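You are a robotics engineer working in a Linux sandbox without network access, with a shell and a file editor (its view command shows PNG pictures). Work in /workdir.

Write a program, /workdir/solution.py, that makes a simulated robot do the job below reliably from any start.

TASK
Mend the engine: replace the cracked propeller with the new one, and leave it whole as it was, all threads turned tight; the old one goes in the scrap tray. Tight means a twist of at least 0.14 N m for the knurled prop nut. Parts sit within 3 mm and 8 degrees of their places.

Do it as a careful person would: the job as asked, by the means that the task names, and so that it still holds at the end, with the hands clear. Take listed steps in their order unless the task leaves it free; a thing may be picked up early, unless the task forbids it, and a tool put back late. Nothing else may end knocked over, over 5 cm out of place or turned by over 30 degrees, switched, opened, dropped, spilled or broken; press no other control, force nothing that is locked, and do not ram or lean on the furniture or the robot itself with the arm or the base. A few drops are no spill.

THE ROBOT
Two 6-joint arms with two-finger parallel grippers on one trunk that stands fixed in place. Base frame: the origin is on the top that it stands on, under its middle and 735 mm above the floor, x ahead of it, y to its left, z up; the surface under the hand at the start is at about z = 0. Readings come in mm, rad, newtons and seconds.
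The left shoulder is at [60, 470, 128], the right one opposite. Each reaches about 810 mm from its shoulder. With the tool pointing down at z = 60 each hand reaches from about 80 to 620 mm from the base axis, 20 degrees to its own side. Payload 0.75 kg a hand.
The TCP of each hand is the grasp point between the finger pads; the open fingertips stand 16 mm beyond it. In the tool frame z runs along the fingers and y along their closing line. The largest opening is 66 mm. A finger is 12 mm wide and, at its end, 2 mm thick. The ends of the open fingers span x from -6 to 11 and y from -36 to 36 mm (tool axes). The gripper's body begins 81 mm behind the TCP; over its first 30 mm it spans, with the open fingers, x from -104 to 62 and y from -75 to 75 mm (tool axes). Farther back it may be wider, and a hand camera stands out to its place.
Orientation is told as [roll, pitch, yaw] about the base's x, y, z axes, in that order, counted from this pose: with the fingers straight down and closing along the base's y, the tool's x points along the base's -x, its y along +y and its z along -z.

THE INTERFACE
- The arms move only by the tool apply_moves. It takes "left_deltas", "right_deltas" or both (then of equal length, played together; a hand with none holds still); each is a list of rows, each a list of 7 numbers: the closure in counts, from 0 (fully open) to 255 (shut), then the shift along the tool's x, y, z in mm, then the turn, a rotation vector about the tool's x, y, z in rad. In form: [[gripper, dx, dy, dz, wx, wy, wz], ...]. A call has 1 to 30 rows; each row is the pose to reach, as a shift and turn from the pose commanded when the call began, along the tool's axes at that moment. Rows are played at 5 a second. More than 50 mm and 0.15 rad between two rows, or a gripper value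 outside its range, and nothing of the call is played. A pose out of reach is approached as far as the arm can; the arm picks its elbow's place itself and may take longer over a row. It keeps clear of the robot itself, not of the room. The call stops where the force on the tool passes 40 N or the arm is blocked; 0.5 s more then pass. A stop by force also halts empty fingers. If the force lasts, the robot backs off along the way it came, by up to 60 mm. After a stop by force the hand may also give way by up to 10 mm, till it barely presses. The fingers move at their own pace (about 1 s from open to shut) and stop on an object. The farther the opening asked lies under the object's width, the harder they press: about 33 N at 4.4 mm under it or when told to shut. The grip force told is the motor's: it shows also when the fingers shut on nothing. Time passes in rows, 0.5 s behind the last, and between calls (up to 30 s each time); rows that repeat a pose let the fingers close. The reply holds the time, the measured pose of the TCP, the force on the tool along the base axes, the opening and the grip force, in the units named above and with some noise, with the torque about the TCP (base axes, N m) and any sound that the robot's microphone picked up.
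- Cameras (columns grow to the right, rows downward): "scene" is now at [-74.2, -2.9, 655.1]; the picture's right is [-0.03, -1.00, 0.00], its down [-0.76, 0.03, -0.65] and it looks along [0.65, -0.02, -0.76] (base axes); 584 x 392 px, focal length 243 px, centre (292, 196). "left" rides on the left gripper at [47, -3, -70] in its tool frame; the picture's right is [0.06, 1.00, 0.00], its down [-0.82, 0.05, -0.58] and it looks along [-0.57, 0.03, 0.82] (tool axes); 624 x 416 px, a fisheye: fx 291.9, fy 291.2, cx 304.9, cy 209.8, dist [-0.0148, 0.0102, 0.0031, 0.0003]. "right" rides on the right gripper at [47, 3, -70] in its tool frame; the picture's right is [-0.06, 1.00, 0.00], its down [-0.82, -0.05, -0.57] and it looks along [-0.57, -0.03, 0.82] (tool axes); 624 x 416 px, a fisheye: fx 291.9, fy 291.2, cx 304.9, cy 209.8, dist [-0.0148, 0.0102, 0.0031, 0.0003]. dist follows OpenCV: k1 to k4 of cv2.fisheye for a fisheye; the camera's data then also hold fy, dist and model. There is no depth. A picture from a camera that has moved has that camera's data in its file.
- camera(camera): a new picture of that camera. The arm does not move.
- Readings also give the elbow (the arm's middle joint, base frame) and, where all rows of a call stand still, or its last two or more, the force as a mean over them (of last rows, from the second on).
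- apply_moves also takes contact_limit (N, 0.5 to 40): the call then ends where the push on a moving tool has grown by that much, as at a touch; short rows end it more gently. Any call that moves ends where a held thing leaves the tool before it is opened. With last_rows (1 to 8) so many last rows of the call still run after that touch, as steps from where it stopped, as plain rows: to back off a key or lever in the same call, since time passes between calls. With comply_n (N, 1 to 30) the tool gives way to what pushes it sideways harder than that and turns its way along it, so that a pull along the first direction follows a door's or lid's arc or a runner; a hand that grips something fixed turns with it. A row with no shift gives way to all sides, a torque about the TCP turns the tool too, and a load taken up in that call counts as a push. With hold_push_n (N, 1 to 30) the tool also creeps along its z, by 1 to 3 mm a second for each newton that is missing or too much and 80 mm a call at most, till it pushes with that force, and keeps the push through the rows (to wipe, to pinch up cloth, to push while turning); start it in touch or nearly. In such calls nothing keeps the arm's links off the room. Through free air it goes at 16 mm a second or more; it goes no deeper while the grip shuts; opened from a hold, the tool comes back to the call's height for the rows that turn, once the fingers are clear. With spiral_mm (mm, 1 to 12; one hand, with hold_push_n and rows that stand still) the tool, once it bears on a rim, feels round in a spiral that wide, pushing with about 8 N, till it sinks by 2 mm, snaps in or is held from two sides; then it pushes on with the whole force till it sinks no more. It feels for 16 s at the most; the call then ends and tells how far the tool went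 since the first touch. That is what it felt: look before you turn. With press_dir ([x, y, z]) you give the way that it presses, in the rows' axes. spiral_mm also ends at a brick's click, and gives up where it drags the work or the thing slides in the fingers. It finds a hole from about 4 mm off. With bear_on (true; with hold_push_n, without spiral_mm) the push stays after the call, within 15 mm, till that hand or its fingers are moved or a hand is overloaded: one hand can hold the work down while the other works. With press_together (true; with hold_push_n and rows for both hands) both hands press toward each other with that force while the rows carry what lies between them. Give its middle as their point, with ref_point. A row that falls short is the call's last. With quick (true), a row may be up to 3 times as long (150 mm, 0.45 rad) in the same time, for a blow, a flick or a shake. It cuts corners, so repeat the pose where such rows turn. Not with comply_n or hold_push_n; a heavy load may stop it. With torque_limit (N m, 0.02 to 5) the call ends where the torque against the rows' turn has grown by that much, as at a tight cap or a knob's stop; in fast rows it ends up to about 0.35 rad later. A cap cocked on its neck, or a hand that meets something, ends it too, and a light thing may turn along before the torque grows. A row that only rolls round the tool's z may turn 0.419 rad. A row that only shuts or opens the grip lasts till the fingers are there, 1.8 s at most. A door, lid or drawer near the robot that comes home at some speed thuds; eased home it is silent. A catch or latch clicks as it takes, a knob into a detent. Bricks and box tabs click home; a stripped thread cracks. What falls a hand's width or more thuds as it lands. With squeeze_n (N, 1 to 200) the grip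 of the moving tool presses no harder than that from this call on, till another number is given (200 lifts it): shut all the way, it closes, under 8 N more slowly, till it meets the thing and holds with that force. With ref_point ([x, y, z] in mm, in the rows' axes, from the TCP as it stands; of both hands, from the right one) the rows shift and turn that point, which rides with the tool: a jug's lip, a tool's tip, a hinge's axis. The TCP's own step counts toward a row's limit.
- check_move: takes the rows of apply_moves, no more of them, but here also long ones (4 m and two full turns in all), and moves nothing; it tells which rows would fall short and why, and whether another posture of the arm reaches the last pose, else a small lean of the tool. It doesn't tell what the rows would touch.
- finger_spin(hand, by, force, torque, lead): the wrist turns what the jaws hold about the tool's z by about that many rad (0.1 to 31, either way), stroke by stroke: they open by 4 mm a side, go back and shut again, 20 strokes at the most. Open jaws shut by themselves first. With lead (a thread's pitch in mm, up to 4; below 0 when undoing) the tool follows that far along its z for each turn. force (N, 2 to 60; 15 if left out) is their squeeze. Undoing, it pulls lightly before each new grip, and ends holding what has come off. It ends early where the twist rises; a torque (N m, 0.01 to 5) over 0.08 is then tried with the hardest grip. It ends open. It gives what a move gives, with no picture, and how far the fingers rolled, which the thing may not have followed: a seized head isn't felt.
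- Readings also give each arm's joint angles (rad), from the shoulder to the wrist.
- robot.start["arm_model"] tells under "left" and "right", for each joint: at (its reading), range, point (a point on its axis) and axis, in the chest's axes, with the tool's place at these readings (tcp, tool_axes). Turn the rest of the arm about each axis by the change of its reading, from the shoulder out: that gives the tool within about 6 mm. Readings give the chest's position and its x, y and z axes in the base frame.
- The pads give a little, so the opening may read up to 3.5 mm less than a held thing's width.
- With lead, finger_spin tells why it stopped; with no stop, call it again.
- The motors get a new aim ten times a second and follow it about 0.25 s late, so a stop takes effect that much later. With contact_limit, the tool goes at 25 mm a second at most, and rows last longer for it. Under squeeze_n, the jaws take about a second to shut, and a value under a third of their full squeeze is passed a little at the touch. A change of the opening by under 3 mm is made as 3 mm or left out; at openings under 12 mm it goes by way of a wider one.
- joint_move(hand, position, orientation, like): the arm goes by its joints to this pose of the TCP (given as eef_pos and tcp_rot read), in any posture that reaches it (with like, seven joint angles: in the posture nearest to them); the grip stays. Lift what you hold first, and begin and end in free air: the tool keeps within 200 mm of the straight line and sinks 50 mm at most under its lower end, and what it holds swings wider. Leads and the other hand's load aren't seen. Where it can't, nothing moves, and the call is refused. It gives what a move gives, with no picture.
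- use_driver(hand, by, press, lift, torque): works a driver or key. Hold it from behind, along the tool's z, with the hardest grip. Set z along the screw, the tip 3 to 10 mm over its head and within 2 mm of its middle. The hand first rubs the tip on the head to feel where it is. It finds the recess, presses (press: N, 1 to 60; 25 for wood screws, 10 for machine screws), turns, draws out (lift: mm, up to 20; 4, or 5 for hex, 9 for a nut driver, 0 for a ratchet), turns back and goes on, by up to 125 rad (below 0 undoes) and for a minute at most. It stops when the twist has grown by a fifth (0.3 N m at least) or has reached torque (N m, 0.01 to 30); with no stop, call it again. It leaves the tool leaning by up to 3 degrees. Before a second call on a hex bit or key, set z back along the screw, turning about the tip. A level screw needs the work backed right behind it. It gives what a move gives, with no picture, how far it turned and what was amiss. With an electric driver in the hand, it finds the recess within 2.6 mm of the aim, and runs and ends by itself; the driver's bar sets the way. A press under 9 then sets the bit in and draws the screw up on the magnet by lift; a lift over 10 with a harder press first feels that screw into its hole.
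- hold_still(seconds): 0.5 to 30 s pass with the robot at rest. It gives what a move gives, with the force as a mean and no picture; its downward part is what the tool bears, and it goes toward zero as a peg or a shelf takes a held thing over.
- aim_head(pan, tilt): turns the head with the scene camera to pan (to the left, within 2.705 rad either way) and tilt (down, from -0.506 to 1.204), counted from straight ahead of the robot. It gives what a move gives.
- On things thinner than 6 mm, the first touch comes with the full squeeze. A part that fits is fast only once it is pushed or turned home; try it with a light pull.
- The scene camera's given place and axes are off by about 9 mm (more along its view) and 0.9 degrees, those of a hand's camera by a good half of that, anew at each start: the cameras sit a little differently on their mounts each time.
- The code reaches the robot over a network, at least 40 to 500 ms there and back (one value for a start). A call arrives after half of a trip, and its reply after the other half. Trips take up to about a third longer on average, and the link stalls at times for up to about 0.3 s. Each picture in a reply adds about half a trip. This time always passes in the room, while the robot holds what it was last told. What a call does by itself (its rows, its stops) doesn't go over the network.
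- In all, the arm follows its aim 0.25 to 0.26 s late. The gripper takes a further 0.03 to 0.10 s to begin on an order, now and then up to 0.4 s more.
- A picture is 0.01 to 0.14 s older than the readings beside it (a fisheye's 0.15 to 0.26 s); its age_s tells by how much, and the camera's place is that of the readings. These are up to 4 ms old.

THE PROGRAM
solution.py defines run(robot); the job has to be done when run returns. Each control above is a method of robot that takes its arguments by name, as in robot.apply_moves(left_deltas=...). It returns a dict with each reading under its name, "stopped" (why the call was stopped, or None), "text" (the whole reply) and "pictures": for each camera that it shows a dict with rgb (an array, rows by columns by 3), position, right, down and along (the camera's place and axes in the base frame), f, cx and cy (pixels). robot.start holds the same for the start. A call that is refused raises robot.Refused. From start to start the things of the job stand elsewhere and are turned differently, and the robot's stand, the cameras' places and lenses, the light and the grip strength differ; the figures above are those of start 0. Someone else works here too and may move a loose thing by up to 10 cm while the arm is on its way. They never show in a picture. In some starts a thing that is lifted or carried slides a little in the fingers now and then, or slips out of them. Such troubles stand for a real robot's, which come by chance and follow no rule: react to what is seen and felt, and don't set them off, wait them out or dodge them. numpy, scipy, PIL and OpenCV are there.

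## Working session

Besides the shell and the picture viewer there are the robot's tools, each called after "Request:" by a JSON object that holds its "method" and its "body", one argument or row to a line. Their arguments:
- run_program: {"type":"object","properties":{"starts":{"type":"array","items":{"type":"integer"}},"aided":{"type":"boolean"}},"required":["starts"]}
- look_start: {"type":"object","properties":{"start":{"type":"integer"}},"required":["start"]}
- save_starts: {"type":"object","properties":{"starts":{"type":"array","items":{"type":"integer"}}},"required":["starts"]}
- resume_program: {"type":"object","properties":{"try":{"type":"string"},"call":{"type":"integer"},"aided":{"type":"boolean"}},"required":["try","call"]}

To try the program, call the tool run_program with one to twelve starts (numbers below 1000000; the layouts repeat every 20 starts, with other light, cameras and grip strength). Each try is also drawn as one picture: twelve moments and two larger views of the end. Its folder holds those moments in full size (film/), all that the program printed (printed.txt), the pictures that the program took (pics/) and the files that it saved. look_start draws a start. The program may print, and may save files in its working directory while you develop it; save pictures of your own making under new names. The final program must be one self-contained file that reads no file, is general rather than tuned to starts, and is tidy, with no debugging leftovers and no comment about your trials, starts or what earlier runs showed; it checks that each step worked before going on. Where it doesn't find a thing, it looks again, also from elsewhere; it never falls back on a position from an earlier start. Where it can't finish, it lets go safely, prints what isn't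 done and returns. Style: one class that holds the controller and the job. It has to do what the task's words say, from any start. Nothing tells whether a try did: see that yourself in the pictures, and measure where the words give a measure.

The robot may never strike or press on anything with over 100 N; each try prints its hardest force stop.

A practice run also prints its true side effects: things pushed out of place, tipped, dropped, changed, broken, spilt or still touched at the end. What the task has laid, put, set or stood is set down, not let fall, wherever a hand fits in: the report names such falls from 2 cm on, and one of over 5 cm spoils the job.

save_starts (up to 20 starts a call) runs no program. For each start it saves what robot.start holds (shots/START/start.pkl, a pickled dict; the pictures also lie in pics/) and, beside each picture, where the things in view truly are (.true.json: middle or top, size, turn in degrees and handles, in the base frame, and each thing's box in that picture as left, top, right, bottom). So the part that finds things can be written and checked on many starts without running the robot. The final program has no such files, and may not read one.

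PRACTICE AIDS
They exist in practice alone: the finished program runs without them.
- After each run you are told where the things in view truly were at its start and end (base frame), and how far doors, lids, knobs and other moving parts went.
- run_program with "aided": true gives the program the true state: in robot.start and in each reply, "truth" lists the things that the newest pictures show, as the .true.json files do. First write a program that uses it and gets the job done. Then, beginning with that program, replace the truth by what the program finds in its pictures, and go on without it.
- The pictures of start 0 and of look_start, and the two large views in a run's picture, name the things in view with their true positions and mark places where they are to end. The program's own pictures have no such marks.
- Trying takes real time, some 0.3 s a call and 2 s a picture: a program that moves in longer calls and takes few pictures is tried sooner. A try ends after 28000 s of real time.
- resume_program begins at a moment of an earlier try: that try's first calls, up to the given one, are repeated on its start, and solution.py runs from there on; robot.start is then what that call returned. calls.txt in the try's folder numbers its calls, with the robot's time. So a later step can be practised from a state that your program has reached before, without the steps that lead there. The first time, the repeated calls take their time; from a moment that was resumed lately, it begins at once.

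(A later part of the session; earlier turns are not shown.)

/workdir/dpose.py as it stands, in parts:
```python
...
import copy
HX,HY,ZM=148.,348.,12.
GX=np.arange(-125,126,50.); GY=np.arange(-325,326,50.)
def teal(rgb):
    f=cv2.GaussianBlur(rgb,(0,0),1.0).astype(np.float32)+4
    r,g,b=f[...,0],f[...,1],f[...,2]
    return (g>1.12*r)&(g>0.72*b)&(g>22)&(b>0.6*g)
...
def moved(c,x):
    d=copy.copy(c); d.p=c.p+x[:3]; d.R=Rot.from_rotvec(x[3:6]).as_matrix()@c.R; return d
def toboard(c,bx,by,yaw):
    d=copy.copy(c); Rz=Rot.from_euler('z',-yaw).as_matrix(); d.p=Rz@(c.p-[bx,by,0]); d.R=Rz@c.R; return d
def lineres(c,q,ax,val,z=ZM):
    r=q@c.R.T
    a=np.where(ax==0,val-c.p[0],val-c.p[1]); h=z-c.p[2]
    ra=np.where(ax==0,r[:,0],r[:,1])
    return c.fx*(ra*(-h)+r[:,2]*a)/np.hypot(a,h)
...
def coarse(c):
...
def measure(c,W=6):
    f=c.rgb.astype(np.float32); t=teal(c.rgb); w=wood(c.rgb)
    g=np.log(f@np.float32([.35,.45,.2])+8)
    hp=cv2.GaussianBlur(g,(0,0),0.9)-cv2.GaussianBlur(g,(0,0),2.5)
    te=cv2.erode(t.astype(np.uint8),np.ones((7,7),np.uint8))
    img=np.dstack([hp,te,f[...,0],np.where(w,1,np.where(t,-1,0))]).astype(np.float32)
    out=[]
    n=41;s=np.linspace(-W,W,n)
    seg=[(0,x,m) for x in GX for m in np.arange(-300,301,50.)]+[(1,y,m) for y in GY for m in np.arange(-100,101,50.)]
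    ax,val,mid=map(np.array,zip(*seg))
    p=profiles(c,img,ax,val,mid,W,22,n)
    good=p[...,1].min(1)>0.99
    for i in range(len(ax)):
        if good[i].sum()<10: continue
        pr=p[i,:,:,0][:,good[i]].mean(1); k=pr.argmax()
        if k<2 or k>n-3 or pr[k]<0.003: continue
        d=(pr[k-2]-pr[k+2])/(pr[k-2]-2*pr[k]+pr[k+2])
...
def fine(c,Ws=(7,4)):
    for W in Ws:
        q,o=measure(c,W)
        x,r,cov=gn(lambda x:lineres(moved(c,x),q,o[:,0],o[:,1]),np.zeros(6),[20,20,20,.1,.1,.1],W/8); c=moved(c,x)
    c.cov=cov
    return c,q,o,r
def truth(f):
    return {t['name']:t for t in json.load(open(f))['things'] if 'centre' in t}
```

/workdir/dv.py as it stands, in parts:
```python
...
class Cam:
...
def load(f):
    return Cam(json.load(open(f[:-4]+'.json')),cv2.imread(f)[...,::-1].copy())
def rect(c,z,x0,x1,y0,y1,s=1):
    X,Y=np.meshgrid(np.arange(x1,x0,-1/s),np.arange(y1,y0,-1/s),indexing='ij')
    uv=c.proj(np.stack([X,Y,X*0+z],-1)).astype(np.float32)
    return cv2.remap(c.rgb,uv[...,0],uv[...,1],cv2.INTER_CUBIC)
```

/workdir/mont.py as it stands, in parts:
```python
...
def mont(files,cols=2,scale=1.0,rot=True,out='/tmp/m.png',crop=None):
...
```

View /tmp/m.png

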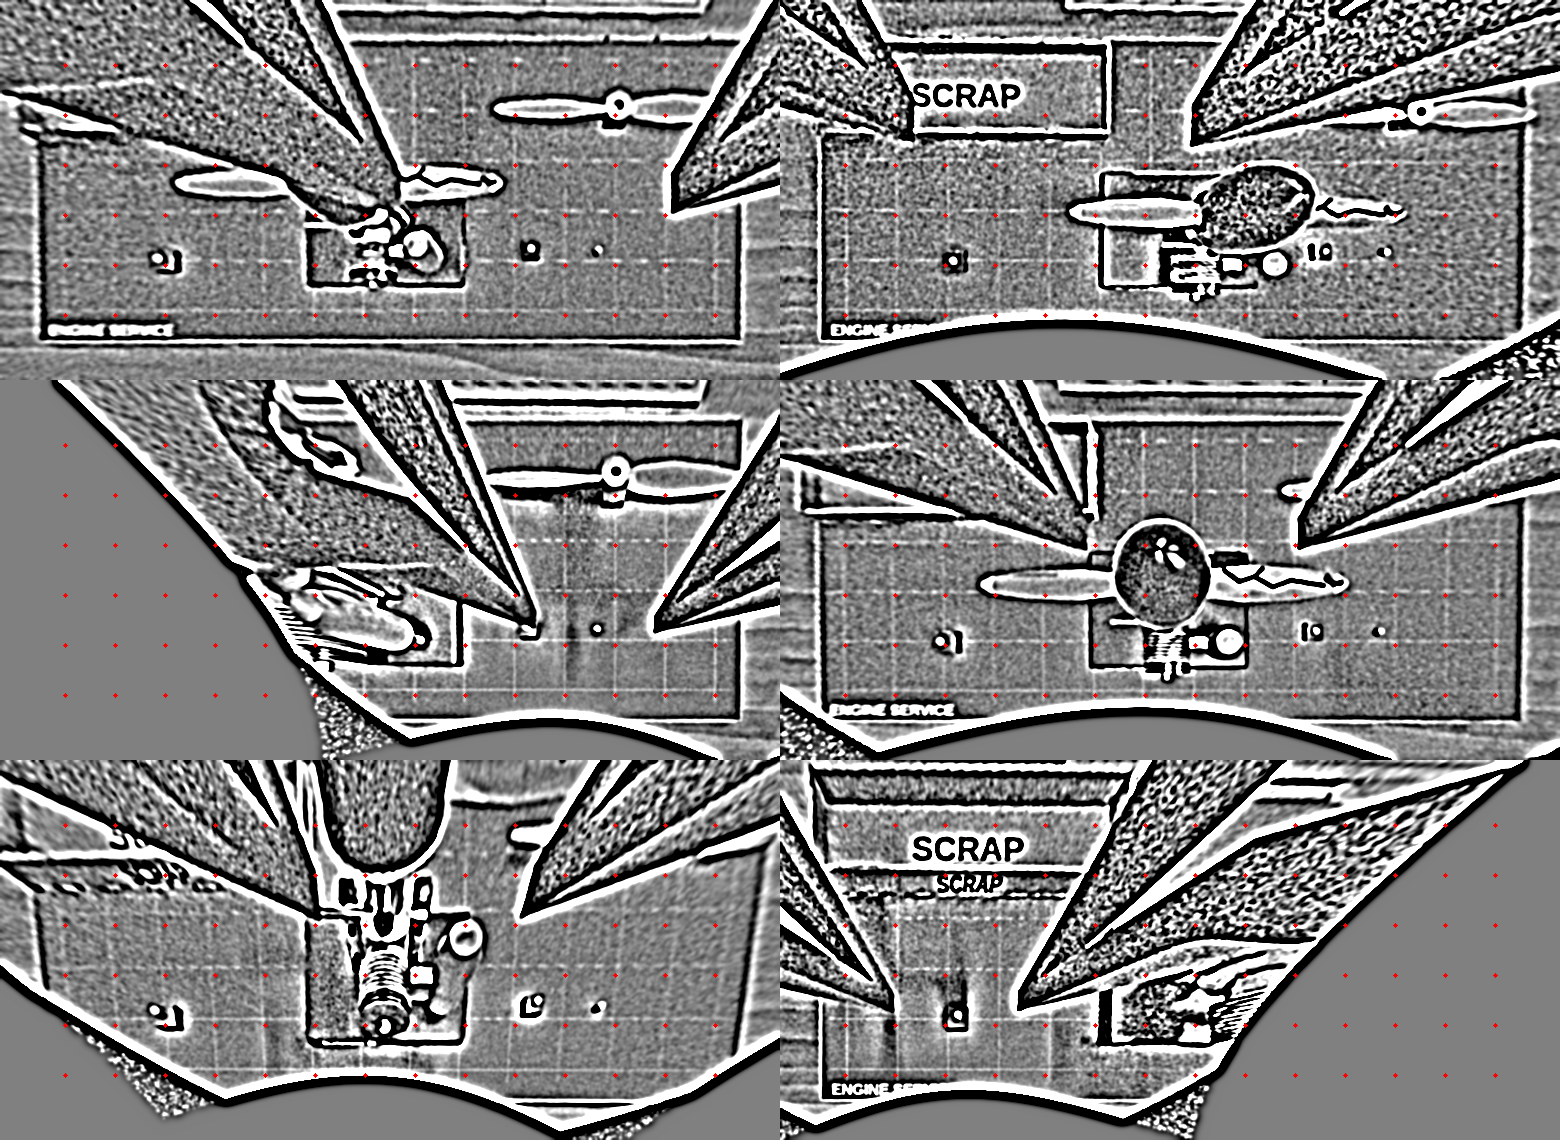

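```bash
cd /workdir; cat > t2.py <<'E'
from dpose import *
acc=0;cnt=0;cams=[]
for s in range(20):
    T=truth(f'shots/{s}/pics/000_scene.true.json')['teal project board']
    for h in ['left','right']:
        c=toboard(load(f'shots/{s}/pics/000_{h}.png'),*T['centre'][:2],np.radians(T['yaw']+90)); d=coarse(c)
        print(s,h,(d.p-c.p).round(1),np.degrees(Rot.from_matrix(d.R@c.R.T).as_rotvec()).round(2))
        im=rect(d,12,-190,190,-390,390,2); t=cv2.erode(teal(im).astype(np.uint8),np.ones((21,21),np.uint8))
        l=np.log(im[...,1].astype(np.float32)+10); hp=cv2.GaussianBlur(l,(0,0),2)-cv2.GaussianBlur(l,(0,0),6)
        acc=acc+hp*t;cnt=cnt+t.astype(float); cams.append((s,h,c,d))
pickle.dump(cams,open('/tmp/cams.pkl','wb'))
from scipy.signal import find_peaks
px=acc.sum(1)/(cnt.sum(1)+1);py=acc.sum(0)/(cnt.sum(0)+1)
print(190-find_peaks(px,height=.001,distance=40)[0]/2); print(390-find_peaks(py,height=.001,distance=40)[0]/2)
E
time python3 t2.py
```

```text
0 left [-2.3 -2.8  4.5] [-3.26 -0.   -1.19]
0 right [-5.2 -2.3 10.1] [0.07 2.   0.26]
1 left [-15.   -5.4   4.4] [-4.53 -4.18 -1.84]
1 right [-4.1 -1.2  7.8] [ 0.17  3.02 -4.26]
2 left [-16.4   0.5  10.9] [ 0.31 -1.39  2.26]
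2 right [-8.8  4.7  7.4] [-3.43 -4.01  1.48]
3 left [-8.7  2.1 14.3] [0.88 0.4  0.14]
3 right [-3.4 -2.2 -4.9] [-0.67  0.96  1.86]
4 left [-7.4  2.3 12.1] [-2.6   3.03 -1.36]
4 right [-12.7   6.    8.3] [-0.25  0.84 -2.32]
5 left [-8.6 -3.7 -1. ] [-0.34 -1.67  1.46]
5 right [-3.5  8.5  3.7] [ 1.47 -0.45 -3.83]
6 left [-4.4 -3.2  5.8] [ 0.3 -1.4 -1.7]
6 right [-9.6  0.9  8.9] [-0.92 -1.76  3.78]
7 left [-18.7  -1.1  10.7] [-1.15 -0.81 -0.04]
7 right [-8.6  5.7  2.5] [-0.51 -2.68  2.36]
8 left [-5.  -6.1  1.8] [ 1.45 -1.65  4.15]
8 right [-3.1  3.5 11.5] [-3.73  0.32 -2.51]
9 left [-14.8  -6.1   6.4] [-0.78 -0.1   0.93]
9 right [-10.   10.9   2.3] [-1.23 -3.34  1.28]
10 left [-0.9  1.1  4.3] [-0.59 -0.42 -0.54]
10 right [-0.9 -5.7  8.5] [1.14 2.02 0.21]
11 left [-6.  -0.6  9.5] [-1.12  1.34 -1.5 ]
11 right [-7.2  8.1  3.9] [-0.52 -3.28 -1.89]
12 left [-1.3 -0.4 -0.2] [-0.5  -0.7  -1.65]
12 right [ 4.9  7.8 -7.4] [-1.68 -1.92 -0.9 ]
13 left [-5.3  5.   6. ] [ 0.51 -0.19  1.57]
13 right [-2.6  8.8  1.9] [ 0.43 -1.91  1.49]
14 left [-4.5 -0.7 10.2] [-3.23  1.14  2.88]
14 right [-2.1  8.6 -1.3] [-1.92 -1.54 -2.58]
15 left [-8.3 -5.4  4.3] [-2.4   0.66 -2.75]
15 right [ 1.1  5.5 -4.3] [-3.22 -1.64 -0.51]
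16 left [ 0.3 -1.8 -5.4] [ 3.26 -2.78 -0.41]
16 right [-5.8 11.3  8.7] [-1.4  -3.68 -0.94]
17 left [-5.  -0.4 13.1] [-0.39 -1.42 -1.24]
17 right [ 1.6 10.1  0.9] [-1.29 -2.12 -0.15]
18 left [0.7 4.8 9.4] [0.01 2.59 4.57]
18 right [-8.7 10.1  0.2] [ 1.11 -2.   -0.22]
19 left [-13.3  -2.8   5.6] [-0.99 -0.73 -0.7 ]
19 right [-8.3 -7.7 12.3] [3.03 3.18 1.97]
[ 129.5  101.5   79.5   56.5   29.5  -20.5  -48.5  -70.  -120.  -144.5]
[ 325.   301.5  275.5  245.5  223.5  201.5  177.5  128.    96.    75.5
   47.    21.5    0.5  -22.5  -46.   -72.  -100.5 -123.  -147.  -173.5
 -202.5 -224.  -244.  -275.5 -300.  -325.  -345. ]
real	0m4.482s
user	0m4.508s
sys	0m0.636s
```

```bash
cd /workdir; sed -i 's/GX=np.arange(-125,126,50.)/GX=np.arange(-120,131,50.)/; s/(1,y,m) for y in GY for m in np.arange(-100,101,50.)/(1,y,m) for y in GY for m in np.arange(-95,106,50.)/' dpose.py; cat > t3.py <<'E'
from dpose import *
cams=pickle.load(open('/tmp/cams.pkl','rb'))
O=[]
for s,h,c,d in cams:
    e,q,o,r=fine(d,(7,4,4)); O.append(o)
    g=o[:,4]==0
    print(s,h,(e.p-c.p).round(1),np.degrees(Rot.from_matrix(e.R@c.R.T).as_rotvec()).round(2),g.sum(),(~g).sum(),np.median(abs(r[g])).round(2),np.median(abs(r[~g])).round(2),np.sqrt(np.diag(e.cov))[:3].round(2))
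O=np.vstack(O)
for ax in(0,1):
    for v in np.unique(O[O[:,0]==ax,1]):
        m=(O[:,0]==ax)&(O[:,1]==v); print(ax,v,m.sum(),np.median(O[m,3]).round(2),np.median(abs(O[m,3]-np.median(O[m,3]))).round(2))
E
time python3 t3.py
```

```text
0 left [-1.9  4.5  0.6] [-3.85 -0.02 -1.02] 75 24 0.38 0.18 [1.14 0.59 0.44]
0 right [-2.8 -4.4  7.5] [0.26 2.17 0.31] 88 54 0.3 0.11 [0.8  0.61 0.55]
1 left [-12.5  -6.5   2.6] [-4.41 -3.99 -1.8 ] 73 49 0.35 0.13 [0.76 0.57 0.4 ]
1 right [-1.9 -5.4  4.3] [ 0.53  3.18 -4.23] 88 49 0.37 0.1 [0.91 0.48 0.42]
2 left [-15.3  -0.9   8.8] [ 0.48 -1.42  2.31] 76 47 0.31 0.1 [0.9  0.56 0.46]
2 right [-8.8  1.   3.9] [-3.1  -4.21  1.52] 85 48 0.37 0.12 [0.84 0.53 0.48]
3 left [-8.7  8.1 10.4] [0.38 0.24 0.21] 79 44 0.29 0.11 [1.01 0.57 0.46]
3 right [-2.3 -7.8 -7.8] [-0.19  0.93  1.95] 86 55 0.33 0.12 [0.75 0.6  0.45]
4 left [-5.5 10.6  7.6] [-3.25  3.11 -1.29] 78 47 0.39 0.15 [0.88 0.57 0.46]
4 right [-13.1   1.8   4.4] [ 0.12  0.63 -2.3 ] 91 45 0.31 0.09 [0.86 0.49 0.4 ]
5 left [-8.3 -1.5 -3.8] [-0.5 -1.8  1.5] 84 45 0.35 0.12 [0.98 0.61 0.48]
5 right [-3.3  5.1  0.2] [ 1.78 -0.58 -3.8 ] 90 42 0.33 0.12 [0.86 0.48 0.47]
6 left [-4.3  0.9  2.4] [ 0.02 -1.48 -1.57] 72 19 0.35 0.44 [1.35 0.63 0.52]
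6 right [-9.4 -3.9  5.4] [-0.5  -1.93  3.81] 88 54 0.34 0.11 [0.77 0.58 0.44]
7 left [-16.7   1.    7.8] [-1.27 -0.74 -0.  ] 83 48 0.35 0.11 [0.81 0.57 0.45]
7 right [-9.8  0.8 -1.3] [-0.11 -2.98  2.3 ] 89 35 0.37 0.2 [0.87 0.54 0.41]
8 left [ -2.  -10.1   1.3] [ 1.84 -1.41  4.2 ] 78 43 0.38 0.13 [1.13 0.62 0.46]
8 right [-3.1  0.2  9.2] [-3.44  0.19 -2.48] 84 40 0.34 0.13 [0.95 0.56 0.47]
9 left [-14.3  -4.5   3.2] [-0.89 -0.24  0.98] 77 46 0.33 0.11 [0.87 0.55 0.48]
9 right [-10.    6.3  -2.3] [-0.85 -3.51  1.27] 84 32 0.38 0.15 [0.86 0.54 0.44]
10 left [0.4 4.5 1.2] [-0.8  -0.42 -0.5 ] 74 46 0.37 0.13 [0.91 0.55 0.44]
10 right [  0.9 -10.    4.7] [1.51 2.11 0.2 ] 86 52 0.39 0.14 [0.91 0.48 0.44]
11 left [-4.2  2.9  6.4] [-1.36  1.43 -1.41] 72 45 0.42 0.12 [1.02 0.56 0.5 ]
11 right [-7.   4.   0.8] [-0.19 -3.4  -1.84] 90 35 0.32 0.2 [0.8  0.5  0.37]
12 left [-15.5   3.9   4.8] [-0.71 -2.37 -1.77] 19 7 0.09 0.08 [4.86 2.   3.37]
12 right [  3.3   3.1 -10.2] [-1.29 -2.21 -0.7 ] 82 24 0.28 0.31 [0.9  0.54 0.37]
13 left [-4.2  7.8  4.7] [ 0.33 -0.06  1.62] 87 19 0.28 0.24 [1.08 0.54 0.43]
13 right [-1.   6.2  0.1] [ 0.63 -1.77  1.51] 89 36 0.37 0.12 [0.86 0.49 0.39]
14 left [-3.5  0.5  8.8] [-3.33  1.19  2.92] 74 40 0.37 0.14 [0.96 0.61 0.48]
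14 right [-3.2  4.4 -4.9] [-1.53 -1.84 -2.57] 87 30 0.38 0.15 [0.86 0.51 0.41]
15 left [-9.1  0.8 -1.1] [-2.9   0.31 -2.68] 74 45 0.34 0.11 [0.92 0.52 0.46]
15 right [ 2.5  1.4 -6.2] [-2.85 -1.52 -0.5 ] 89 34 0.36 0.26 [0.82 0.5  0.37]
16 left [-1.1  3.2 -9.7] [ 2.89 -3.17 -0.33] 79 41 0.33 0.09 [0.96 0.58 0.47]
16 right [-6.4  6.9  4.5] [-1.01 -3.92 -0.94] 88 37 0.3 0.16 [1.11 0.63 0.58]
17 left [-2.6  1.   9.9] [-0.49 -1.29 -1.15] 69 44 0.31 0.1 [1.14 0.57 0.52]
17 right [ 2.9  6.8 -2.5] [-0.98 -2.11 -0.13] 87 46 0.37 0.14 [0.8  0.5  0.42]
18 left [ 2.4 12.5  5.8] [-0.65  2.72  4.62] 76 40 0.36 0.13 [0.97 0.58 0.46]
18 right [-9.3  5.4 -2.1] [ 1.55 -2.18 -0.18] 92 28 0.37 0.26 [0.86 0.52 0.37]
19 left [-13.9   4.2   0.1] [-1.56 -1.05 -0.66] 76 46 0.35 0.13 [0.85 0.56 0.51]
19 right [ -9.  -11.8   8.5] [3.38 2.95 2.  ] 85 53 0.36 0.13 [0.89 0.5  0.53]
0 -148.0 793 -0.12 0.05
0 -120.0 490 1.04 0.13
0 -70.0 361 0.46 0.15
0 -20.0 284 -0.45 0.15
0 30.0 353 -0.6 0.2
0 80.0 81 -0.77 0.25
0 130.0 155 -1.24 0.25
0 148.0 339 0.3 0.16
1 -348.0 263 -1.3 0.4
1 -325.0 150 0.76 0.47
1 -275.0 162 -0.14 0.35
1 -225.0 162 0.09 0.32
1 -175.0 150 0.15 0.26
1 -125.0 124 -0.01 0.19
1 -75.0 77 0.68 0.23
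1 -25.0 54 -0.32 0.27
1 25.0 63 0.14 0.36
1 75.0 38 -0.6 0.23
1 125.0 96 -0.01 0.13
1 175.0 104 -0.1 0.21
1 225.0 99 -0.18 0.26
1 275.0 110 0.06 0.25
1 325.0 110 -0.68 0.32
1 348.0 219 1.07 0.4
real	0m3.012s
user	0m2.874s
sys	0m0.538s
```

```bash
cd /workdir; cat > t4.py <<'E'
from dpose import *
import dpose
from scipy.sparse import lil_matrix
cams=pickle.load(open('/tmp/cams.pkl','rb'))
D=[]
for s,h,c,d in cams:
    e,q,o,r=fine(d,(7,4,4)); 
    if len(q)>60: D.append((e,q,o))
for n in ['010_right','013_right','016_right','022_left']:
    c=toboard(load('runs/003_start0/pics/'+n+'.png'),369,-10,np.radians(1)); e,q,o,r=fine(coarse(c),(7,4,4)); D.append((e,q,o))
def vals(g,o):
    hx,gx0,px,gy0,py=g
    return np.where(o[:,4]==1,np.sign(o[:,1])*np.where(o[:,0]==0,hx,348),np.where(o[:,0]==0,gx0+px*(o[:,1]-30)/50,gy0+py*o[:,1]/50))
def f(x): return np.concatenate([lineres(moved(e,x[5+6*i:11+6*i]*[1,1,1,.01,.01,.01]),q,o[:,0],vals(x[:5],o)) for i,(e,q,o) in enumerate(D)])
N=sum(len(q) for _,q,_ in D); S=lil_matrix((N,5+6*len(D)));S[:,:5]=1;k=0
for i,(e,q,o) in enumerate(D): S[k:k+len(q),5+6*i:11+6*i]=1;k+=len(q)
r=least_squares(f,np.r_[148,30,50,0,50,np.zeros(6*len(D))],jac_sparsity=S,loss='soft_l1',f_scale=.2,max_nfev=60)
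print(r.x[:5],np.median(abs(r.fun)))
O=np.vstack([o for _,_,o in D])
for ax in(0,1):
    print([(int(v),float(np.median(r.fun[(O[:,0]==ax)&(O[:,1]==v)]).round(2))) for v in np.unique(O[O[:,0]==ax,1])])
E
time python3 t4.py
```

```text
[147.03619115  29.55522832  49.13857323   0.16107635  49.77628028] 0.08743780978419713
[(-148, -0.0), (-120, -0.01), (-70, 0.09), (-20, -0.14), (30, 0.04), (80, 0.09), (130, -0.04), (148, 0.0)]
[(-348, -0.01), (-325, 0.21), (-275, -0.21), (-225, -0.07), (-175, -0.01), (-125, -0.07), (-75, 0.4), (-25, -0.25), (25, 0.13), (75, -0.29), (125, 0.06), (175, 0.02), (225, 0.04), (275, 0.15), (325, -0.22), (348, -0.01)]
real	0m5.121s
user	0m4.691s
sys	0m0.698s
```

```bash
cd /workdir; python3 - <<'E'
s=open('dpose.py').read()
s=s.replace("HX,HY,ZM=148.,348.,12.","HX,HY,ZM=146.55,346.6,12.").replace("GX=np.arange(-120,131,50.); GY=np.arange(-325,326,50.)","GX=np.arange(-120,131,50.)*0.98; GY=np.arange(-325,326,50.)*694/700+.15")
open('dpose.py','w').write(s)
E
cat > dctl.py <<'E'
import numpy as np, pickle, os, sys
from scipy.spatial.transform import Rotation as Rot
np.set_printoptions(suppress=True,precision=3,linewidth=150)
R0=np.diag([-1.,1,-1])
def Rof(rpy): return Rot.from_euler('xyz',rpy).as_matrix()@R0
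J=[0,1,3,4,5,6]
class Kin:
    def __init__(s,m,chest=(0,0,128)):
        s.at=np.array(m['at'])[J];s.pt=np.array(m['point'])[J]+chest;s.ax=np.array(m['axis'])[J]; s.ax/=np.linalg.norm(s.ax,axis=1,keepdims=True)
        s.tcp=np.array(m['tcp'])+chest; u,_,vt=np.linalg.svd(np.array(m['tool_axes']).T); s.R=u@vt
    def fk(s,q,jac=False):
        R=np.eye(3);t=np.zeros(3);A=[];P=[]
        for a,p,d in zip(s.ax,s.pt,q-s.at):
            A.append(R@a);P.append(R@p+t)
            r=Rot.from_rotvec(a*d).as_matrix(); t=t+R@(p-r@p); R=R@r
        p=R@s.tcp+t
        if jac:
            A=np.array(A);return p,R@s.R,np.vstack([np.cross(A,p-np.array(P)).T,A.T])
        return p,R@s.R
    def ik(s,p,R,q):
        q=np.array(q,float)
        for _ in range(30):
            a,B,Jm=s.fk(q,True); e=np.r_[p-a,Rot.from_matrix(R@B.T).as_rotvec()]
            d=np.linalg.solve(Jm,e); q+=d*min(1,.2/np.abs(d).max())
            if np.abs(d).max()<1e-6:break
        return q
class C:
    def __init__(s,robot):
        s.r=robot; s.last=robot.start
        s.cmd={h:(np.array(s.last[h+'_eef_pos']),Rof(s.last[h+'_tcp_rot'])) for h in('left','right')}
        s.g={'left':0,'right':0}
        s.log=[('start',robot.start)]
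    def move(s,h,p,rpy,step=30,hold=0,**k):
        p0,Ra=s.cmd[h]; Rb=Rof(rpy) if len(np.shape(rpy))==1 else rpy; p=np.array(p,float)
        d=Ra.T@(p-p0); w=Rot.from_matrix(Ra.T@Rb).as_rotvec()
        n=int(max(1,np.ceil(np.linalg.norm(d)/step),np.ceil(np.linalg.norm(w)/0.12)))
        rows=[[s.g[h],*(d*(i+1)/n),*(w*(i+1)/n)] for i in range(n)]
        rows=[[float(x) for x in r] for r in rows]; rows+=rows[-1:]*hold
        o=s.r.apply_moves(**{h+'_deltas':rows},**k); s.last=o
        s.cmd[h]=(p,Rb); s.log.append(('move',h,p,Rb,o))
        return o
    def pic(s,c):
        o=s.r.camera(camera=c); s.log.append(('pic',c,o['pictures'][c],s.last)); return o
    def save(s): pickle.dump(s.log,open('log.pkl','wb'))
E
cat > solution.py <<'E'
import sys; sys.path.insert(0,'/workdir')
from dctl import *
def run(robot):
    c=C(robot)
    c.move('left',[300,280,280],[0,0,0])
    P=np.array([300,-120,190.])
    c.move('right',P+[0,0,30],[0,0,0],hold=2); c.pic('right')
    c.move('right',P,[0,0,0],hold=2); c.pic('right')
    for ax in range(3):
        for i,d in enumerate(list(range(2,17,2))+list(range(14,-17,-2))+list(range(-14,1,2))):
            c.move('right',P+np.eye(3)[ax]*d,[0,0,0],hold=2)
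            if i%4==3: c.pic('right')
    for g in (64,128,192,255,0):
        c.g['right']=g; c.move('right',P,[0,0,0],hold=6); c.pic('right')
    for y in (-1.5,-1,-.5,0,.5,1,1.5,1,.5,0):
        c.move('right',P+[0,0,20],[0,0,y],hold=3); c.pic('right')
    c.move('right',[330,-150,120],[0,0,0],hold=2); c.pic('right')
    c.save()
E
```

```text
(no output)
```

Request:
{"method": "run_program", "body": {
  "starts": [0]
}}

```text
start 0: the program ran to its end; ended at 179 s after 157 calls; force stops 0; side effects: en cracked is still touched; picture: runs/004_start0/film.png
truly, at the start (base frame, mm): engine stand middle [327.0, -10.0, 77.0], turned -89.0 degrees; new propeller middle [442.0, -229.0, 26.0], turned -89.0 degrees; spinner cone middle [329.0, -10.0, 140.0], turned -89.0 degrees; cracked propeller middle [329.0, -10.0, 115.0], turned -89.0 degrees; scrap tray top [457.0, 196.0, 16.0], turned -89.0 degrees; scrap tray middle [457.0, 196.0, 23.0], turned -89.0 degrees; teal project board middle [369.0, -10.0, 14.0], turned -89.0 degrees; engine leaflet middle [646.0, -109.0, 133.0], turned -90.0 degrees
truly, at the end (base frame, mm): engine stand middle [327.0, -10.0, 77.0], turned -89.0 degrees; new propeller middle [442.0, -229.0, 26.0], turned -89.0 degrees; spinner cone middle [329.0, -10.0, 140.0], turned -89.0 degrees; cracked propeller middle [329.0, -11.0, 115.0], turned -89.0 degrees; scrap tray top [457.0, 196.0, 16.0], turned -89.0 degrees; teal project board middle [369.0, -10.0, 14.0], turned -89.0 degrees; engine leaflet middle [646.0, -109.0, 133.0], turned -90.0 degrees; scrap tray middle [457.0, 196.0, 23.0], turned -89.0 degrees
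```

```bash
cd /workdir; cat > t5.py <<'E'
from dctl import *
from dpose import *
L=pickle.load(open('runs/004_start0/log.pkl','rb'))
st=L[0][1]; K=Kin(st['arm_model']['right'])
import matplotlib
E
cat > t5.py <<'E'
from dctl import *
from dpose import *
L=pickle.load(open('runs/004_start0/log.pkl','rb'))
st=L[0][1]; K=Kin(st['arm_model']['right'])
n=0
for e in L[2:]:
    if e[0]=='move':
        _,h,p,R,o=e; q=np.array(o['right_joint angles'])[J]; a,B,Jm=K.fk(q,True); qc=K.ik(p,R,q)
        W=np.r_[np.array(o['right_force'])/1000,o['right_ft_torque']]
        if n<2 or n%2==0 or n>98: print(n,p,np.array(o['right_eef_pos'])-p,'fk',(a-o['right_eef_pos']).round(1),'dq',((qc-q)*1000).round(0),'tau',(Jm.T@W).round(2))
        n+=1
E
python3 t5.py
```

```text
0 [ 300. -120.  220.] [-2.5  0.9  4.4] fk [-0.4  0.3 -0.3] dq [-7.  6.  5. -1. -5. -7.] tau [-0.06 -1.18 -1.01 -0.08 -0.01  0.02]
1 [ 300. -120.  190.] [-1.6  2.4  5.8] fk [-0.4  0.   0.2] dq [ -7.   3.  16.  -1. -12.  -7.] tau [ 0.07 -1.13 -0.88 -0.    0.05  0.01]
2 [ 302. -120.  190.] [-3.1  1.9  4.6] fk [-0.4  0.2  0.7] dq [-8.  6.  9. -2. -9. -7.] tau [-0.26 -0.69 -0.39 -0.17  0.21  0.  ]
4 [ 306. -120.  190.] [-2.2 -1.   1.9] fk [-0.1  0.1  0.4] dq [-2.  7. -2. -2. -6. -5.] tau [0.13 0.58 1.89 0.03 1.12 0.03]
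6 [ 310. -120.  190.] [-2.3 -0.8  1.6] fk [-0.2  0.1 -0.8] dq [-3.  6. -6. -2. -2. -3.] tau [ 0.14  0.87  2.64 -0.01  1.44 -0.01]
8 [ 314. -120.  190.] [-2.2  0.   0.4] fk [-0.2 -0.1 -0.4] dq [-3.  3. -5. -2. -1. -4.] tau [0.4  0.77 2.84 0.14 1.66 0.  ]
10 [ 314. -120.  190.] [-0.3 -0.8  0.9] fk [ 0.1 -0.   0.2] dq [ 2.  2.  0. -2. -3.  1.] tau [-0.27 -0.26 -0.33 -0.17 -0.05  0.01]
12 [ 310. -120.  190.] [ 0.7 -0.6 -2.7] fk [-0.3  0.3  0.2] dq [ 2. -6.  0. -2. -2.  4.] tau [-0.12 -0.45 -1.81 -0.11 -1.02 -0.03]
14 [ 306. -120.  190.] [ 1.2  0.4 -4.1] fk [-0.  -0.  -0.2] dq [  3. -14.   6.  -2.  -6.   2.] tau [-0.02 -0.01 -2.2  -0.05 -1.59 -0.04]
16 [ 302. -120.  190.] [ 1.1  0.2 -5.3] fk [ 0.1 -0.3 -0.2] dq [  4. -15.   3.  -2.  -5.   3.] tau [ 0.06  0.12 -2.66 -0.01 -1.96 -0.03]
18 [ 298. -120.  190.] [ 1.   0.8 -5.2] fk [0.7 0.  0.1] dq [  3. -18.   8.  -2.  -6.   4.] tau [-0.2   0.14 -2.46 -0.14 -1.8  -0.02]
20 [ 294. -120.  190.] [ 2.1  0.3 -5.3] fk [ 0.2 -0.   0.1] dq [  5. -17.   6.  -2.  -5.   4.] tau [-0.07 -0.09 -2.75 -0.05 -1.93  0.  ]
22 [ 290. -120.  190.] [ 0.5  0.1 -5.3] fk [ 0.4 -0.2 -0.1] dq [  3. -14.   2.  -2.  -5.   2.] tau [ 0.21 -0.17 -2.82  0.09 -1.88 -0.02]
24 [ 286. -120.  190.] [ 2.1  0.5 -4.7] fk [ 0.6 -0.1  0.2] dq [  6. -17.   9.  -2.  -6.   3.] tau [-0.11 -0.21 -2.66 -0.07 -1.84 -0.01]
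26 [ 286. -120.  190.] [ 0.2  0.4 -4.7] fk [ 0.2 -0.6 -0.2] dq [  2. -13.   2.  -2.  -6.   1.] tau [-0.    0.44 -0.32 -0.02 -0.47  0.  ]
28 [ 290. -120.  190.] [-1.5 -0.5 -3.2] fk [ 0.2 -0.   0.6] dq [-1. -3. -4. -2. -3. -3.] tau [-0.04  1.16  1.61  0.    0.5   0.04]
30 [ 294. -120.  190.] [-2.  -0.8 -0.2] fk [-0.  -0.   0.3] dq [-2.  4. -6. -2. -2. -3.] tau [0.23 0.76 2.14 0.08 1.06 0.03]
32 [ 298. -120.  190.] [-3.   0.1  0.6] fk [ 0.4 -0.4 -0.3] dq [-4.  6. -8. -2.  2. -4.] tau [ 0.44  0.76  2.45  0.19  1.32 -0.01]
34 [ 300. -118.  190.] [-0.8 -0.7  0. ] fk [ 0.7 -0.2 -0. ] dq [ 2.  4. -5. -2.  3. -1.] tau [-0.02  0.19  2.06 -0.05  1.33  0.02]
36 [ 300. -114.  190.] [-1.  -1.8  0.6] fk [ 0.1  0.3 -0.6] dq [ 1.  6. -9. -2.  3.  3.] tau [-0.5   0.71  2.45 -0.29  1.34  0.01]
38 [ 300. -110.  190.] [-0.4 -1.4  1.3] fk [-0.3  0.1 -0.4] dq [ 2.  4. -3. -2. -3.  3.] tau [-0.13  0.64  2.04 -0.02  1.12 -0.  ]
40 [ 300. -106.  190.] [-0.9 -2.1  1. ] fk [ 0.5 -0.5  0. ] dq [ 4.  8. -8. -2. -1.  3.] tau [-0.28  0.35  2.22 -0.16  1.41  0.01]
42 [ 300. -106.  190.] [ 0.  -1.   0.8] fk [ 0.4 -0.4 -0.3] dq [ 4.  2. -1. -2. -3.  3.] tau [-0.15  0.32  0.81 -0.06  0.33 -0.  ]
44 [ 300. -110.  190.] [-0.6  1.1 -2.3] fk [ 0.4 -0.1 -0.2] dq [ -0. -10.   6.  -2.  -6.  -2.] tau [ 0.02 -0.57 -2.25  0.04 -1.3   0.01]
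46 [ 300. -114.  190.] [-0.1  1.7 -6.1] fk [-0.4 -0.3  0. ] dq [ -2. -18.   5.  -2.  -6.  -2.] tau [-0.11 -0.21 -2.47 -0.01 -1.67  0.04]
48 [ 300. -118.  190.] [-0.1  2.5 -6.5] fk [ 0.  -0.3 -0.2] dq [ -2. -20.   7.  -2.  -4.  -3.] tau [-0.23 -0.67 -3.15 -0.1  -1.94  0.04]
50 [ 300. -122.  190.] [ 0.2  1.6 -5.6] fk [ 0.1 -0.2 -0.5] dq [ -0. -18.   5.  -2.  -4.  -1.] tau [ 0.44 -0.26 -2.7   0.21 -1.77  0.03]
52 [ 300. -126.  190.] [-0.3  1.1 -5.5] fk [-0.1 -0.3 -0.3] dq [ -1. -15.   2.  -2.  -5.  -2.] tau [-0.14  0.25 -2.46 -0.09 -1.86  0.  ]
54 [ 300. -130.  190.] [-0.5  1.4 -5.6] fk [ 0.6 -0.3 -0.2] dq [ -0. -17.   4.  -2.  -4.  -3.] tau [ 0.13 -0.24 -2.74  0.08 -1.81  0.02]
56 [ 300. -134.  190.] [ 0.   0.4 -5.4] fk [0.4 0.1 0.4] dq [  1. -14.   2.  -2.  -3.   1.] tau [ 0.23  0.03 -2.68  0.14 -1.88  0.03]
58 [ 300. -134.  190.] [ 0.5 -1.3 -4.9] fk [-0.  -0.2 -0.2] dq [  4. -10.  -4.  -2.  -3.   4.] tau [ 0.28  0.98  0.77  0.14  0.05 -0.  ]
60 [ 300. -130.  190.] [ 0.9 -2.3 -0.7] fk [-0.2 -0.  -0.2] dq [ 7.  1. -5. -4. -1.  7.] tau [-0.07  1.02  2.29 -0.05  1.02 -0.04]
62 [ 300. -126.  190.] [-0.1 -2.4  2.1] fk [ 0.2  0.1 -0.2] dq [ 5.  7. -3. -4. -4.  5.] tau [0.   0.12 2.13 0.   1.38 0.01]
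64 [ 300. -122.  190.] [-0.1 -3.1  1.8] fk [-0.4  0.5  0.1] dq [ 5.  8. -5. -4. -4.  4.] tau [0.19 0.38 2.19 0.07 1.4  0.01]
66 [ 300. -120.  192.] [-0.6 -1.3  0.6] fk [-0.1  0.  -0.3] dq [ 2.  5. -5. -4. -0.  2.] tau [ 0.26  0.8   2.45  0.09  1.29 -0.01]
68 [ 300. -120.  196.] [-0.6 -1.3 -0.5] fk [-0.2 -0.1 -0.4] dq [ 2.  2. -6. -4. -1.  2.] tau [ 0.14  0.57  2.03  0.09  1.08 -0.02]
70 [ 300. -120.  200.] [-0.4 -1.   0.4] fk [-0.1 -0.1 -0.2] dq [ 2.  1. -1. -4. -4.  2.] tau [ 0.39  0.96  2.5   0.18  1.24 -0.03]
72 [ 300. -120.  204.] [-0.5 -1.1 -0.6] fk [-0.1 -0.1 -0.5] dq [ 2.  1. -5. -4. -1.  2.] tau [ 0.1   1.18  2.44 -0.01  1.09 -0.02]
74 [ 300. -120.  204.] [-0.6 -0.7  0.7] fk [ 0.1 -0.3  0.3] dq [ 2.  1.  2. -4. -7.  2.] tau [ 0.01 -0.14  0.5   0.    0.61  0.  ]
76 [ 300. -120.  200.] [0.  0.  1.3] fk [ 0.2  0.  -0.3] dq [ 2.  0.  3. -4. -2.  2.] tau [-0.09 -0.6  -1.19 -0.04 -0.45 -0.01]
78 [ 300. -120.  196.] [0.1 0.2 2.2] fk [ 0.2 -0.1 -0.5] dq [ 2.  1.  4. -4. -3.  2.] tau [-0.13 -0.99 -1.25 -0.05 -0.29 -0.02]
80 [ 300. -120.  192.] [0.  0.  3.5] fk [0.2 0.  0.1] dq [ 2.  2. 10. -4. -9.  2.] tau [-0.35 -0.87 -1.06 -0.14 -0.2  -0.02]
82 [ 300. -120.  188.] [ 0.  -0.1  2.7] fk [-0.7  0.2 -0.2] dq [ 0.  2.  5. -4. -6.  2.] tau [-0.22 -1.11 -1.62 -0.06 -0.48  0.04]
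84 [ 300. -120.  184.] [-0.1  0.4  3.8] fk [-0.4  0.1 -0. ] dq [ 0.  3.  8. -4. -7.  2.] tau [-0.15 -1.04 -0.81 -0.09  0.1  -0.01]
86 [ 300. -120.  180.] [0.  0.3 5. ] fk [-0.3  0.5 -0.5] dq [  0.   2.  12.  -4. -10.   2.] tau [-0.06 -0.96 -0.37  0.01  0.39  0.04]
88 [ 300. -120.  176.] [0.4 0.7 4.6] fk [-0.8 -0.   0. ] dq [ 0.  4. 10. -4. -9.  2.] tau [-0.21 -1.23 -1.13 -0.09 -0.05 -0.01]
90 [ 300. -120.  176.] [0.  0.7 2.7] fk [-0.2  0.3 -0.4] dq [ 0.  2.  5. -4. -2.  2.] tau [-0.03 -0.24  0.23  0.    0.24 -0.02]
92 [ 300. -120.  180.] [-0.8 -0.8 -1.3] fk [-0.3  0.5 -0.4] dq [ 0.  0. -6. -4.  3.  2.] tau [-0.24  0.52  1.6  -0.1   0.8   0.02]
94 [ 300. -120.  184.] [-1.3 -1.3 -3.5] fk [-0.3  0.1 -0.1] dq [  0.  -1. -11.  -4.   3.   2.] tau [-0.19  1.11  1.88 -0.12  0.69 -0.01]
96 [ 300. -120.  188.] [-0.9 -0.6 -1.8] fk [-0.3  0.1 -0.1] dq [ 0. -2. -4. -4. -1.  2.] tau [-0.14  0.63  1.66 -0.09  0.75  0.01]
98 [ 300. -120.  190.] [-0.5  0.  -2.3] fk [-0.1  0.   0.2] dq [-1. -2. -4. -1.  2. -0.] tau [-0.29  0.33  0.39 -0.09  0.11 -0.  ]
99 [ 300. -120.  190.] [-0.6  0.  -1. ] fk [-0.1 -0.1 -0.2] dq [-1. -2. -1. -1. -2. -0.] tau [ 0.13  0.62  2.04 -0.04  1.09 -0.02]
100 [ 300. -120.  190.] [-0.6  0.1 -0.9] fk [0.2 0.2 0.3] dq [-1. -2.  1. -1. -2. -0.] tau [-0.07  0.15  0.4  -0.11  0.16 -0.02]
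101 [ 300. -120.  190.] [-0.6  0.1 -0.8] fk [0.2 0.2 0.2] dq [-1. -2.  1. -1. -2. -0.] tau [-0.21 -0.08  0.02 -0.17 -0.02  0.  ]
102 [ 300. -120.  190.] [-0.6  0.1 -0.8] fk [0.2 0.2 0.2] dq [-1. -2.  1. -1. -2. -0.] tau [ 0.58  0.21  0.1   0.2   0.04 -0.03]
103 [ 300. -120.  210.] [-1.2 -0.5 -6.3] fk [ 0.   0.2 -0.2] dq [ -1.  -5. -15.  -3.   9.   3.] tau [-0.18  1.36  1.36 -0.05  0.18 -0.02]
104 [ 300. -120.  210.] [-0.7 -0.1 -1.9] fk [-0.1 -0.  -0.4] dq [-1. -4. -2. -1. -3. -7.] tau [0.15 0.66 1.97 0.02 1.05 0.03]
105 [ 300. -120.  210.] [-0.6  0.4 -1.9] fk [ 0.2 -0.  -0.4] dq [-1. -4. -2. -1.  1. -6.] tau [-0.2  -0.04 -0.52 -0.17 -0.43  0.02]
106 [ 300. -120.  210.] [-0.4 -0.2  0.6] fk [-0.1  0.4 -0.2] dq [-1. -4.  7. -1. -9. -3.] tau [ 0.07 -0.22 -0.05  0.01  0.16  0.05]
107 [ 300. -120.  210.] [-0.4  0.   0.6] fk [-0.1  0.2 -0.2] dq [-0. -4.  7. -2. -8.  1.] tau [ 0.15  0.17  0.85 -0.03  0.56 -0.01]
108 [ 300. -120.  210.] [-0.5  0.   0.5] fk [ 0.   0.2 -0.1] dq [-0. -4.  7. -2. -8. -3.] tau [-0.06 -0.3  -0.29 -0.11 -0.05  0.  ]
109 [ 300. -120.  210.] [-0.1  0.2 -0.7] fk [ 0.1  0.  -0.1] dq [-0. -4.  3. -1. -4.  1.] tau [-0.1  -0.02 -0.41 -0.07 -0.32  0.04]
110 [ 300. -120.  210.] [-0.1  0.1 -0.8] fk [-0.1 -0.2 -0.6] dq [-0. -4.  1. -0. -3.  4.] tau [-0.09 -0.36 -0.66 -0.08 -0.37 -0.03]
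111 [ 300. -120.  210.] [-0.2  0.  -0.9] fk [-0.  -0.2 -0.5] dq [-0. -4.  1.  0. -3.  5.] tau [ 0.06  0.19 -0.55 -0.01 -0.58 -0.02]
112 [ 300. -120.  210.] [-0.1  0.  -0.8] fk [-0.2 -0.2 -0.6] dq [-1. -4.  1.  1. -4.  6.] tau [0.21 0.11 0.49 0.07 0.34 0.01]
113 [ 330. -150.  120.] [-2.5  2.7  5.7] fk [ 0.1 -0.1 -0.4] dq [-6. 10.  3. -4. -3.  2.] tau [ 0.33 -3.52 -2.92  0.23 -0.32 -0.04]
```

```bash
cd /workdir; cat > t6.py <<'E'
from dctl import *
from dpose import *
L=pickle.load(open('runs/004_start0/log.pkl','rb'))
prev=None;out=[]
for e in L[1:]:
    if e[0]=='pic':
        _,h,pc,o=e; c=toboard(Cam(pc),369,-10,np.radians(1))
        Rz=Rot.from_euler('z',-np.radians(1)).as_matrix(); tp=Rz@(np.array(o[h+'_eef_pos'])-[369,-10,0]); tR=Rz@Rof(o[h+'_tcp_rot'])
        d=coarse(c); e,q,oo,r=fine(d,(7,4,3))
        dR=e.R@c.R.T; tt=e.p+dR@(tp-c.p)
        print(np.array(o[h+'_eef_pos']),o[h+'_tcp_rot'][2],'dtcp',(tt-tp).round(2),'drot',np.degrees(Rot.from_matrix(dR).as_rotvec()).round(2),len(q),np.median(abs(r)).round(2),(tR.T@(c.p-tp)).round(1))
        out.append((c,e,tp,tR,o))
pickle.dump(out,open('/tmp/p4.pkl','wb'))
E
python3 t6.py
```

```text
[ 297.5 -119.1  224.4] -0.002 dtcp [-0.88 -2.28  3.78] drot [ 0.49  2.78 -0.28] 133 0.08 [ 47.7   2.4 -69.3]
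[ 298.4 -117.6  195.8] -0.002 dtcp [-0.82 -2.38  3.76] drot [ 0.49  2.8  -0.52] 122 0.08 [ 47.7   2.3 -69.4]
[ 305.  -120.6  191.6] -0.002 dtcp [-0.76 -2.41  3.75] drot [ 0.56  2.78 -0.56] 116 0.08 [ 47.7   2.3 -69.4]
[ 313.7 -120.9  190.9] -0.002 dtcp [-0.64 -2.29  3.62] drot [ 0.6   2.77 -0.54] 108 0.09 [ 47.9   2.4 -69.5]
[ 310.1 -120.3  187.1] 0.0 dtcp [-0.93 -2.45  3.66] drot [ 0.6   2.74 -0.59] 110 0.08 [ 47.6   2.5 -69.5]
[ 302.2 -119.9  185.5] -0.002 dtcp [-0.79 -2.19  3.76] drot [ 0.56  2.8  -0.6 ] 115 0.07 [ 47.6   1.8 -69.1]
[ 293.3 -118.7  184.2] 0.0 dtcp [-0.8  -2.76  3.52] drot [ 0.51  2.79 -0.64] 117 0.07 [ 47.6   2.3 -69.5]
[ 286.2 -119.6  185.2] 0.0 dtcp [-1.03 -2.6   3.68] drot [ 0.46  2.79 -0.64] 120 0.09 [ 47.4   2.3 -69.4]
[ 290.  -121.   187.7] -0.002 dtcp [-0.85 -2.73  3.68] drot [ 0.49  2.78 -0.63] 120 0.09 [ 47.5   2.4 -69. ]
[ 297.9 -120.7  190.3] -0.002 dtcp [-1.01 -2.38  3.58] drot [ 0.5   2.78 -0.59] 116 0.07 [ 47.4   2.3 -69.4]
[ 300.  -113.3  191.3] 0.0 dtcp [-0.75 -2.53  3.67] drot [ 0.49  2.78 -0.54] 120 0.08 [ 47.8   2.4 -69.5]
[ 300.  -107.   190.7] 0.0 dtcp [-0.72 -2.8   3.84] drot [ 0.47  2.79 -0.54] 124 0.07 [ 47.6   2.7 -69.3]
[ 299.6 -111.4  184.1] -0.002 dtcp [-0.55 -2.93  3.86] drot [ 0.51  2.81 -0.61] 116 0.08 [ 47.6   2.8 -69.3]
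[ 300.  -118.4  183.8] -0.002 dtcp [-0.63 -2.61  3.61] drot [ 0.54  2.8  -0.63] 115 0.08 [ 47.6   2.5 -69.5]
[ 299.4 -127.2  184.5] -0.002 dtcp [-0.76 -2.19  3.77] drot [ 0.55  2.78 -0.64] 113 0.08 [ 47.8   2.2 -69.1]
[ 300.5 -135.2  184.9] -0.002 dtcp [-0.97 -2.07  3.66] drot [ 0.58  2.74 -0.64] 111 0.08 [ 47.7   2.4 -69.2]
[ 299.9 -129.5  190.6] 0.0 dtcp [-0.81 -2.3   3.79] drot [ 0.55  2.79 -0.6 ] 117 0.08 [ 47.7   2.2 -69.4]
[ 299.4 -121.5  191. ] 0.0 dtcp [-1.   -2.55  3.43] drot [ 0.53  2.72 -0.56] 117 0.07 [ 47.6   2.6 -69.7]
[ 299.6 -121.2  197.7] 0.0 dtcp [-0.89 -2.77  3.76] drot [ 0.53  2.8  -0.52] 122 0.07 [ 47.6   2.9 -69.4]
[ 299.2 -121.   204.6] 0.0 dtcp [-1.15 -2.19  3.77] drot [ 0.53  2.77 -0.47] 125 0.09 [ 47.4   2.2 -69.4]
[ 300.1 -119.9  199.2] 0.0 dtcp [-0.9  -2.7   3.75] drot [ 0.51  2.79 -0.5 ] 125 0.08 [ 47.5   2.7 -69.5]
[ 299.7 -120.4  191.7] 0.0 dtcp [-0.9  -2.53  3.97] drot [ 0.53  2.81 -0.58] 116 0.09 [ 47.5   2.4 -69. ]
[ 300.  -119.6  186.4] 0.0 dtcp [-1.02 -2.46  3.74] drot [ 0.54  2.77 -0.61] 116 0.09 [ 47.3   2.2 -69.2]
[ 300.1 -119.2  179.1] 0.0 dtcp [-0.7  -2.55  3.65] drot [ 0.54  2.74 -0.66] 114 0.08 [ 47.7   2.2 -69.1]
[ 299.1 -120.8  180.2] 0.0 dtcp [-0.92 -2.82  3.62] drot [ 0.54  2.76 -0.66] 114 0.09 [ 47.5   2.7 -69.6]
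[ 299.4 -120.2  187.4] 0.0 dtcp [-1.12 -2.32  3.76] drot [ 0.53  2.78 -0.6 ] 117 0.08 [ 47.5   2.2 -69.4]
[ 299.5 -120.   187.7] 0.0 dtcp [-0.95 -2.61  3.76] drot [ 0.53  2.79 -0.59] 112 0.09 [ 47.6   2.2 -69.4]
[ 299.4 -120.   189. ] 0.0 dtcp [-0.93 -2.6   3.5 ] drot [ 0.48  2.74 -0.61] 104 0.09 [ 47.6   2.3 -69.5]
[ 299.4 -119.9  189.1] 0.0 dtcp [-0.86 -2.71  3.58] drot [ 0.49  2.76 -0.61] 99 0.09 [ 47.6   2.3 -69.5]
[ 299.4 -119.9  189.2] 0.0 dtcp [-0.64 -2.78  3.49] drot [ 0.5   2.84 -0.6 ] 90 0.06 [ 47.6   2.3 -69.5]
[ 299.4 -119.9  189.2] 0.0 dtcp [-0.81 -2.59  3.52] drot [ 0.49  2.77 -0.6 ] 119 0.09 [ 47.6   2.3 -69.5]
[ 298.8 -120.5  203.7] -1.498 dtcp [ 1.83 -4.36  3.23] drot [ 0.65  2.61 -0.43] 78 0.09 [ 47.    2.4 -69.6]
[ 299.3 -120.1  208.1] -1.005 dtcp [ 1.15 -3.52  3.12] drot [ 0.68  2.62 -0.37] 83 0.07 [ 47.2   2.4 -69.5]
[ 299.4 -119.6  208.1] -0.504 dtcp [ 0.05 -2.57  3.44] drot [ 0.6   2.72 -0.41] 79 0.09 [ 47.1   2.5 -69.5]
[ 299.6 -120.2  210.6] -0.003 dtcp [-0.91 -2.41  3.73] drot [ 0.52  2.8  -0.41] 127 0.1 [ 47.7   2.5 -69.2]
[ 299.6 -120.   210.6] 0.501 dtcp [-1.63 -2.73  3.84] drot [ 0.4   2.85 -0.42] 104 0.1 [ 47.9   2.8 -69.3]
[ 299.5 -120.   210.5] 0.996 dtcp [-2.75 -3.73  3.79] drot [ 0.35  2.75 -0.37] 87 0.1 [ 47.8   2.8 -69.3]
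[ 299.9 -119.8  209.3] 1.501 dtcp [-2.83 -5.23  3.77] drot [ 0.33  2.68 -0.37] 96 0.09 [ 47.8   3.1 -69.4]
[ 299.9 -119.9  209.2] 1.004 dtcp [-2.66 -3.86  3.72] drot [ 0.32  2.77 -0.37] 88 0.13 [ 47.9   2.9 -69.5]
[ 299.8 -120.   209.1] 0.504 dtcp [-1.86 -2.6   3.66] drot [ 0.37  2.83 -0.44] 104 0.09 [ 47.9   2.5 -69.7]
[ 299.9 -120.   209.2] 0.007 dtcp [-0.66 -2.37  3.95] drot [ 0.52  2.81 -0.42] 127 0.09 [ 47.9   2.6 -69.3]
[ 327.5 -147.3  125.7] 0.009 dtcp [-0.82 -2.32  3.71] drot [ 0.7   2.67 -1.09] 72 0.11 [ 47.4   2.7 -69.2]
```

```bash
cd /workdir; cat > t7.py <<'E'
from dctl import *
from dpose import *
from mont import mont
out=pickle.load(open('/tmp/p4.pkl','rb'))
ims=[]
for i in (30,27,28,29):
    c,e,tp,tR,o=out[i]; print(o['right_opening'])
    im=c.rgb[::-1,::-1,::-1]; im=np.uint8(255*(im/255.)**0.55)
    ims.append(im[100:320,170:470])
mont(ims,2,2.5)
E
python3 t7.py
```

```text
66.0
33.0
16.1
0.0
```

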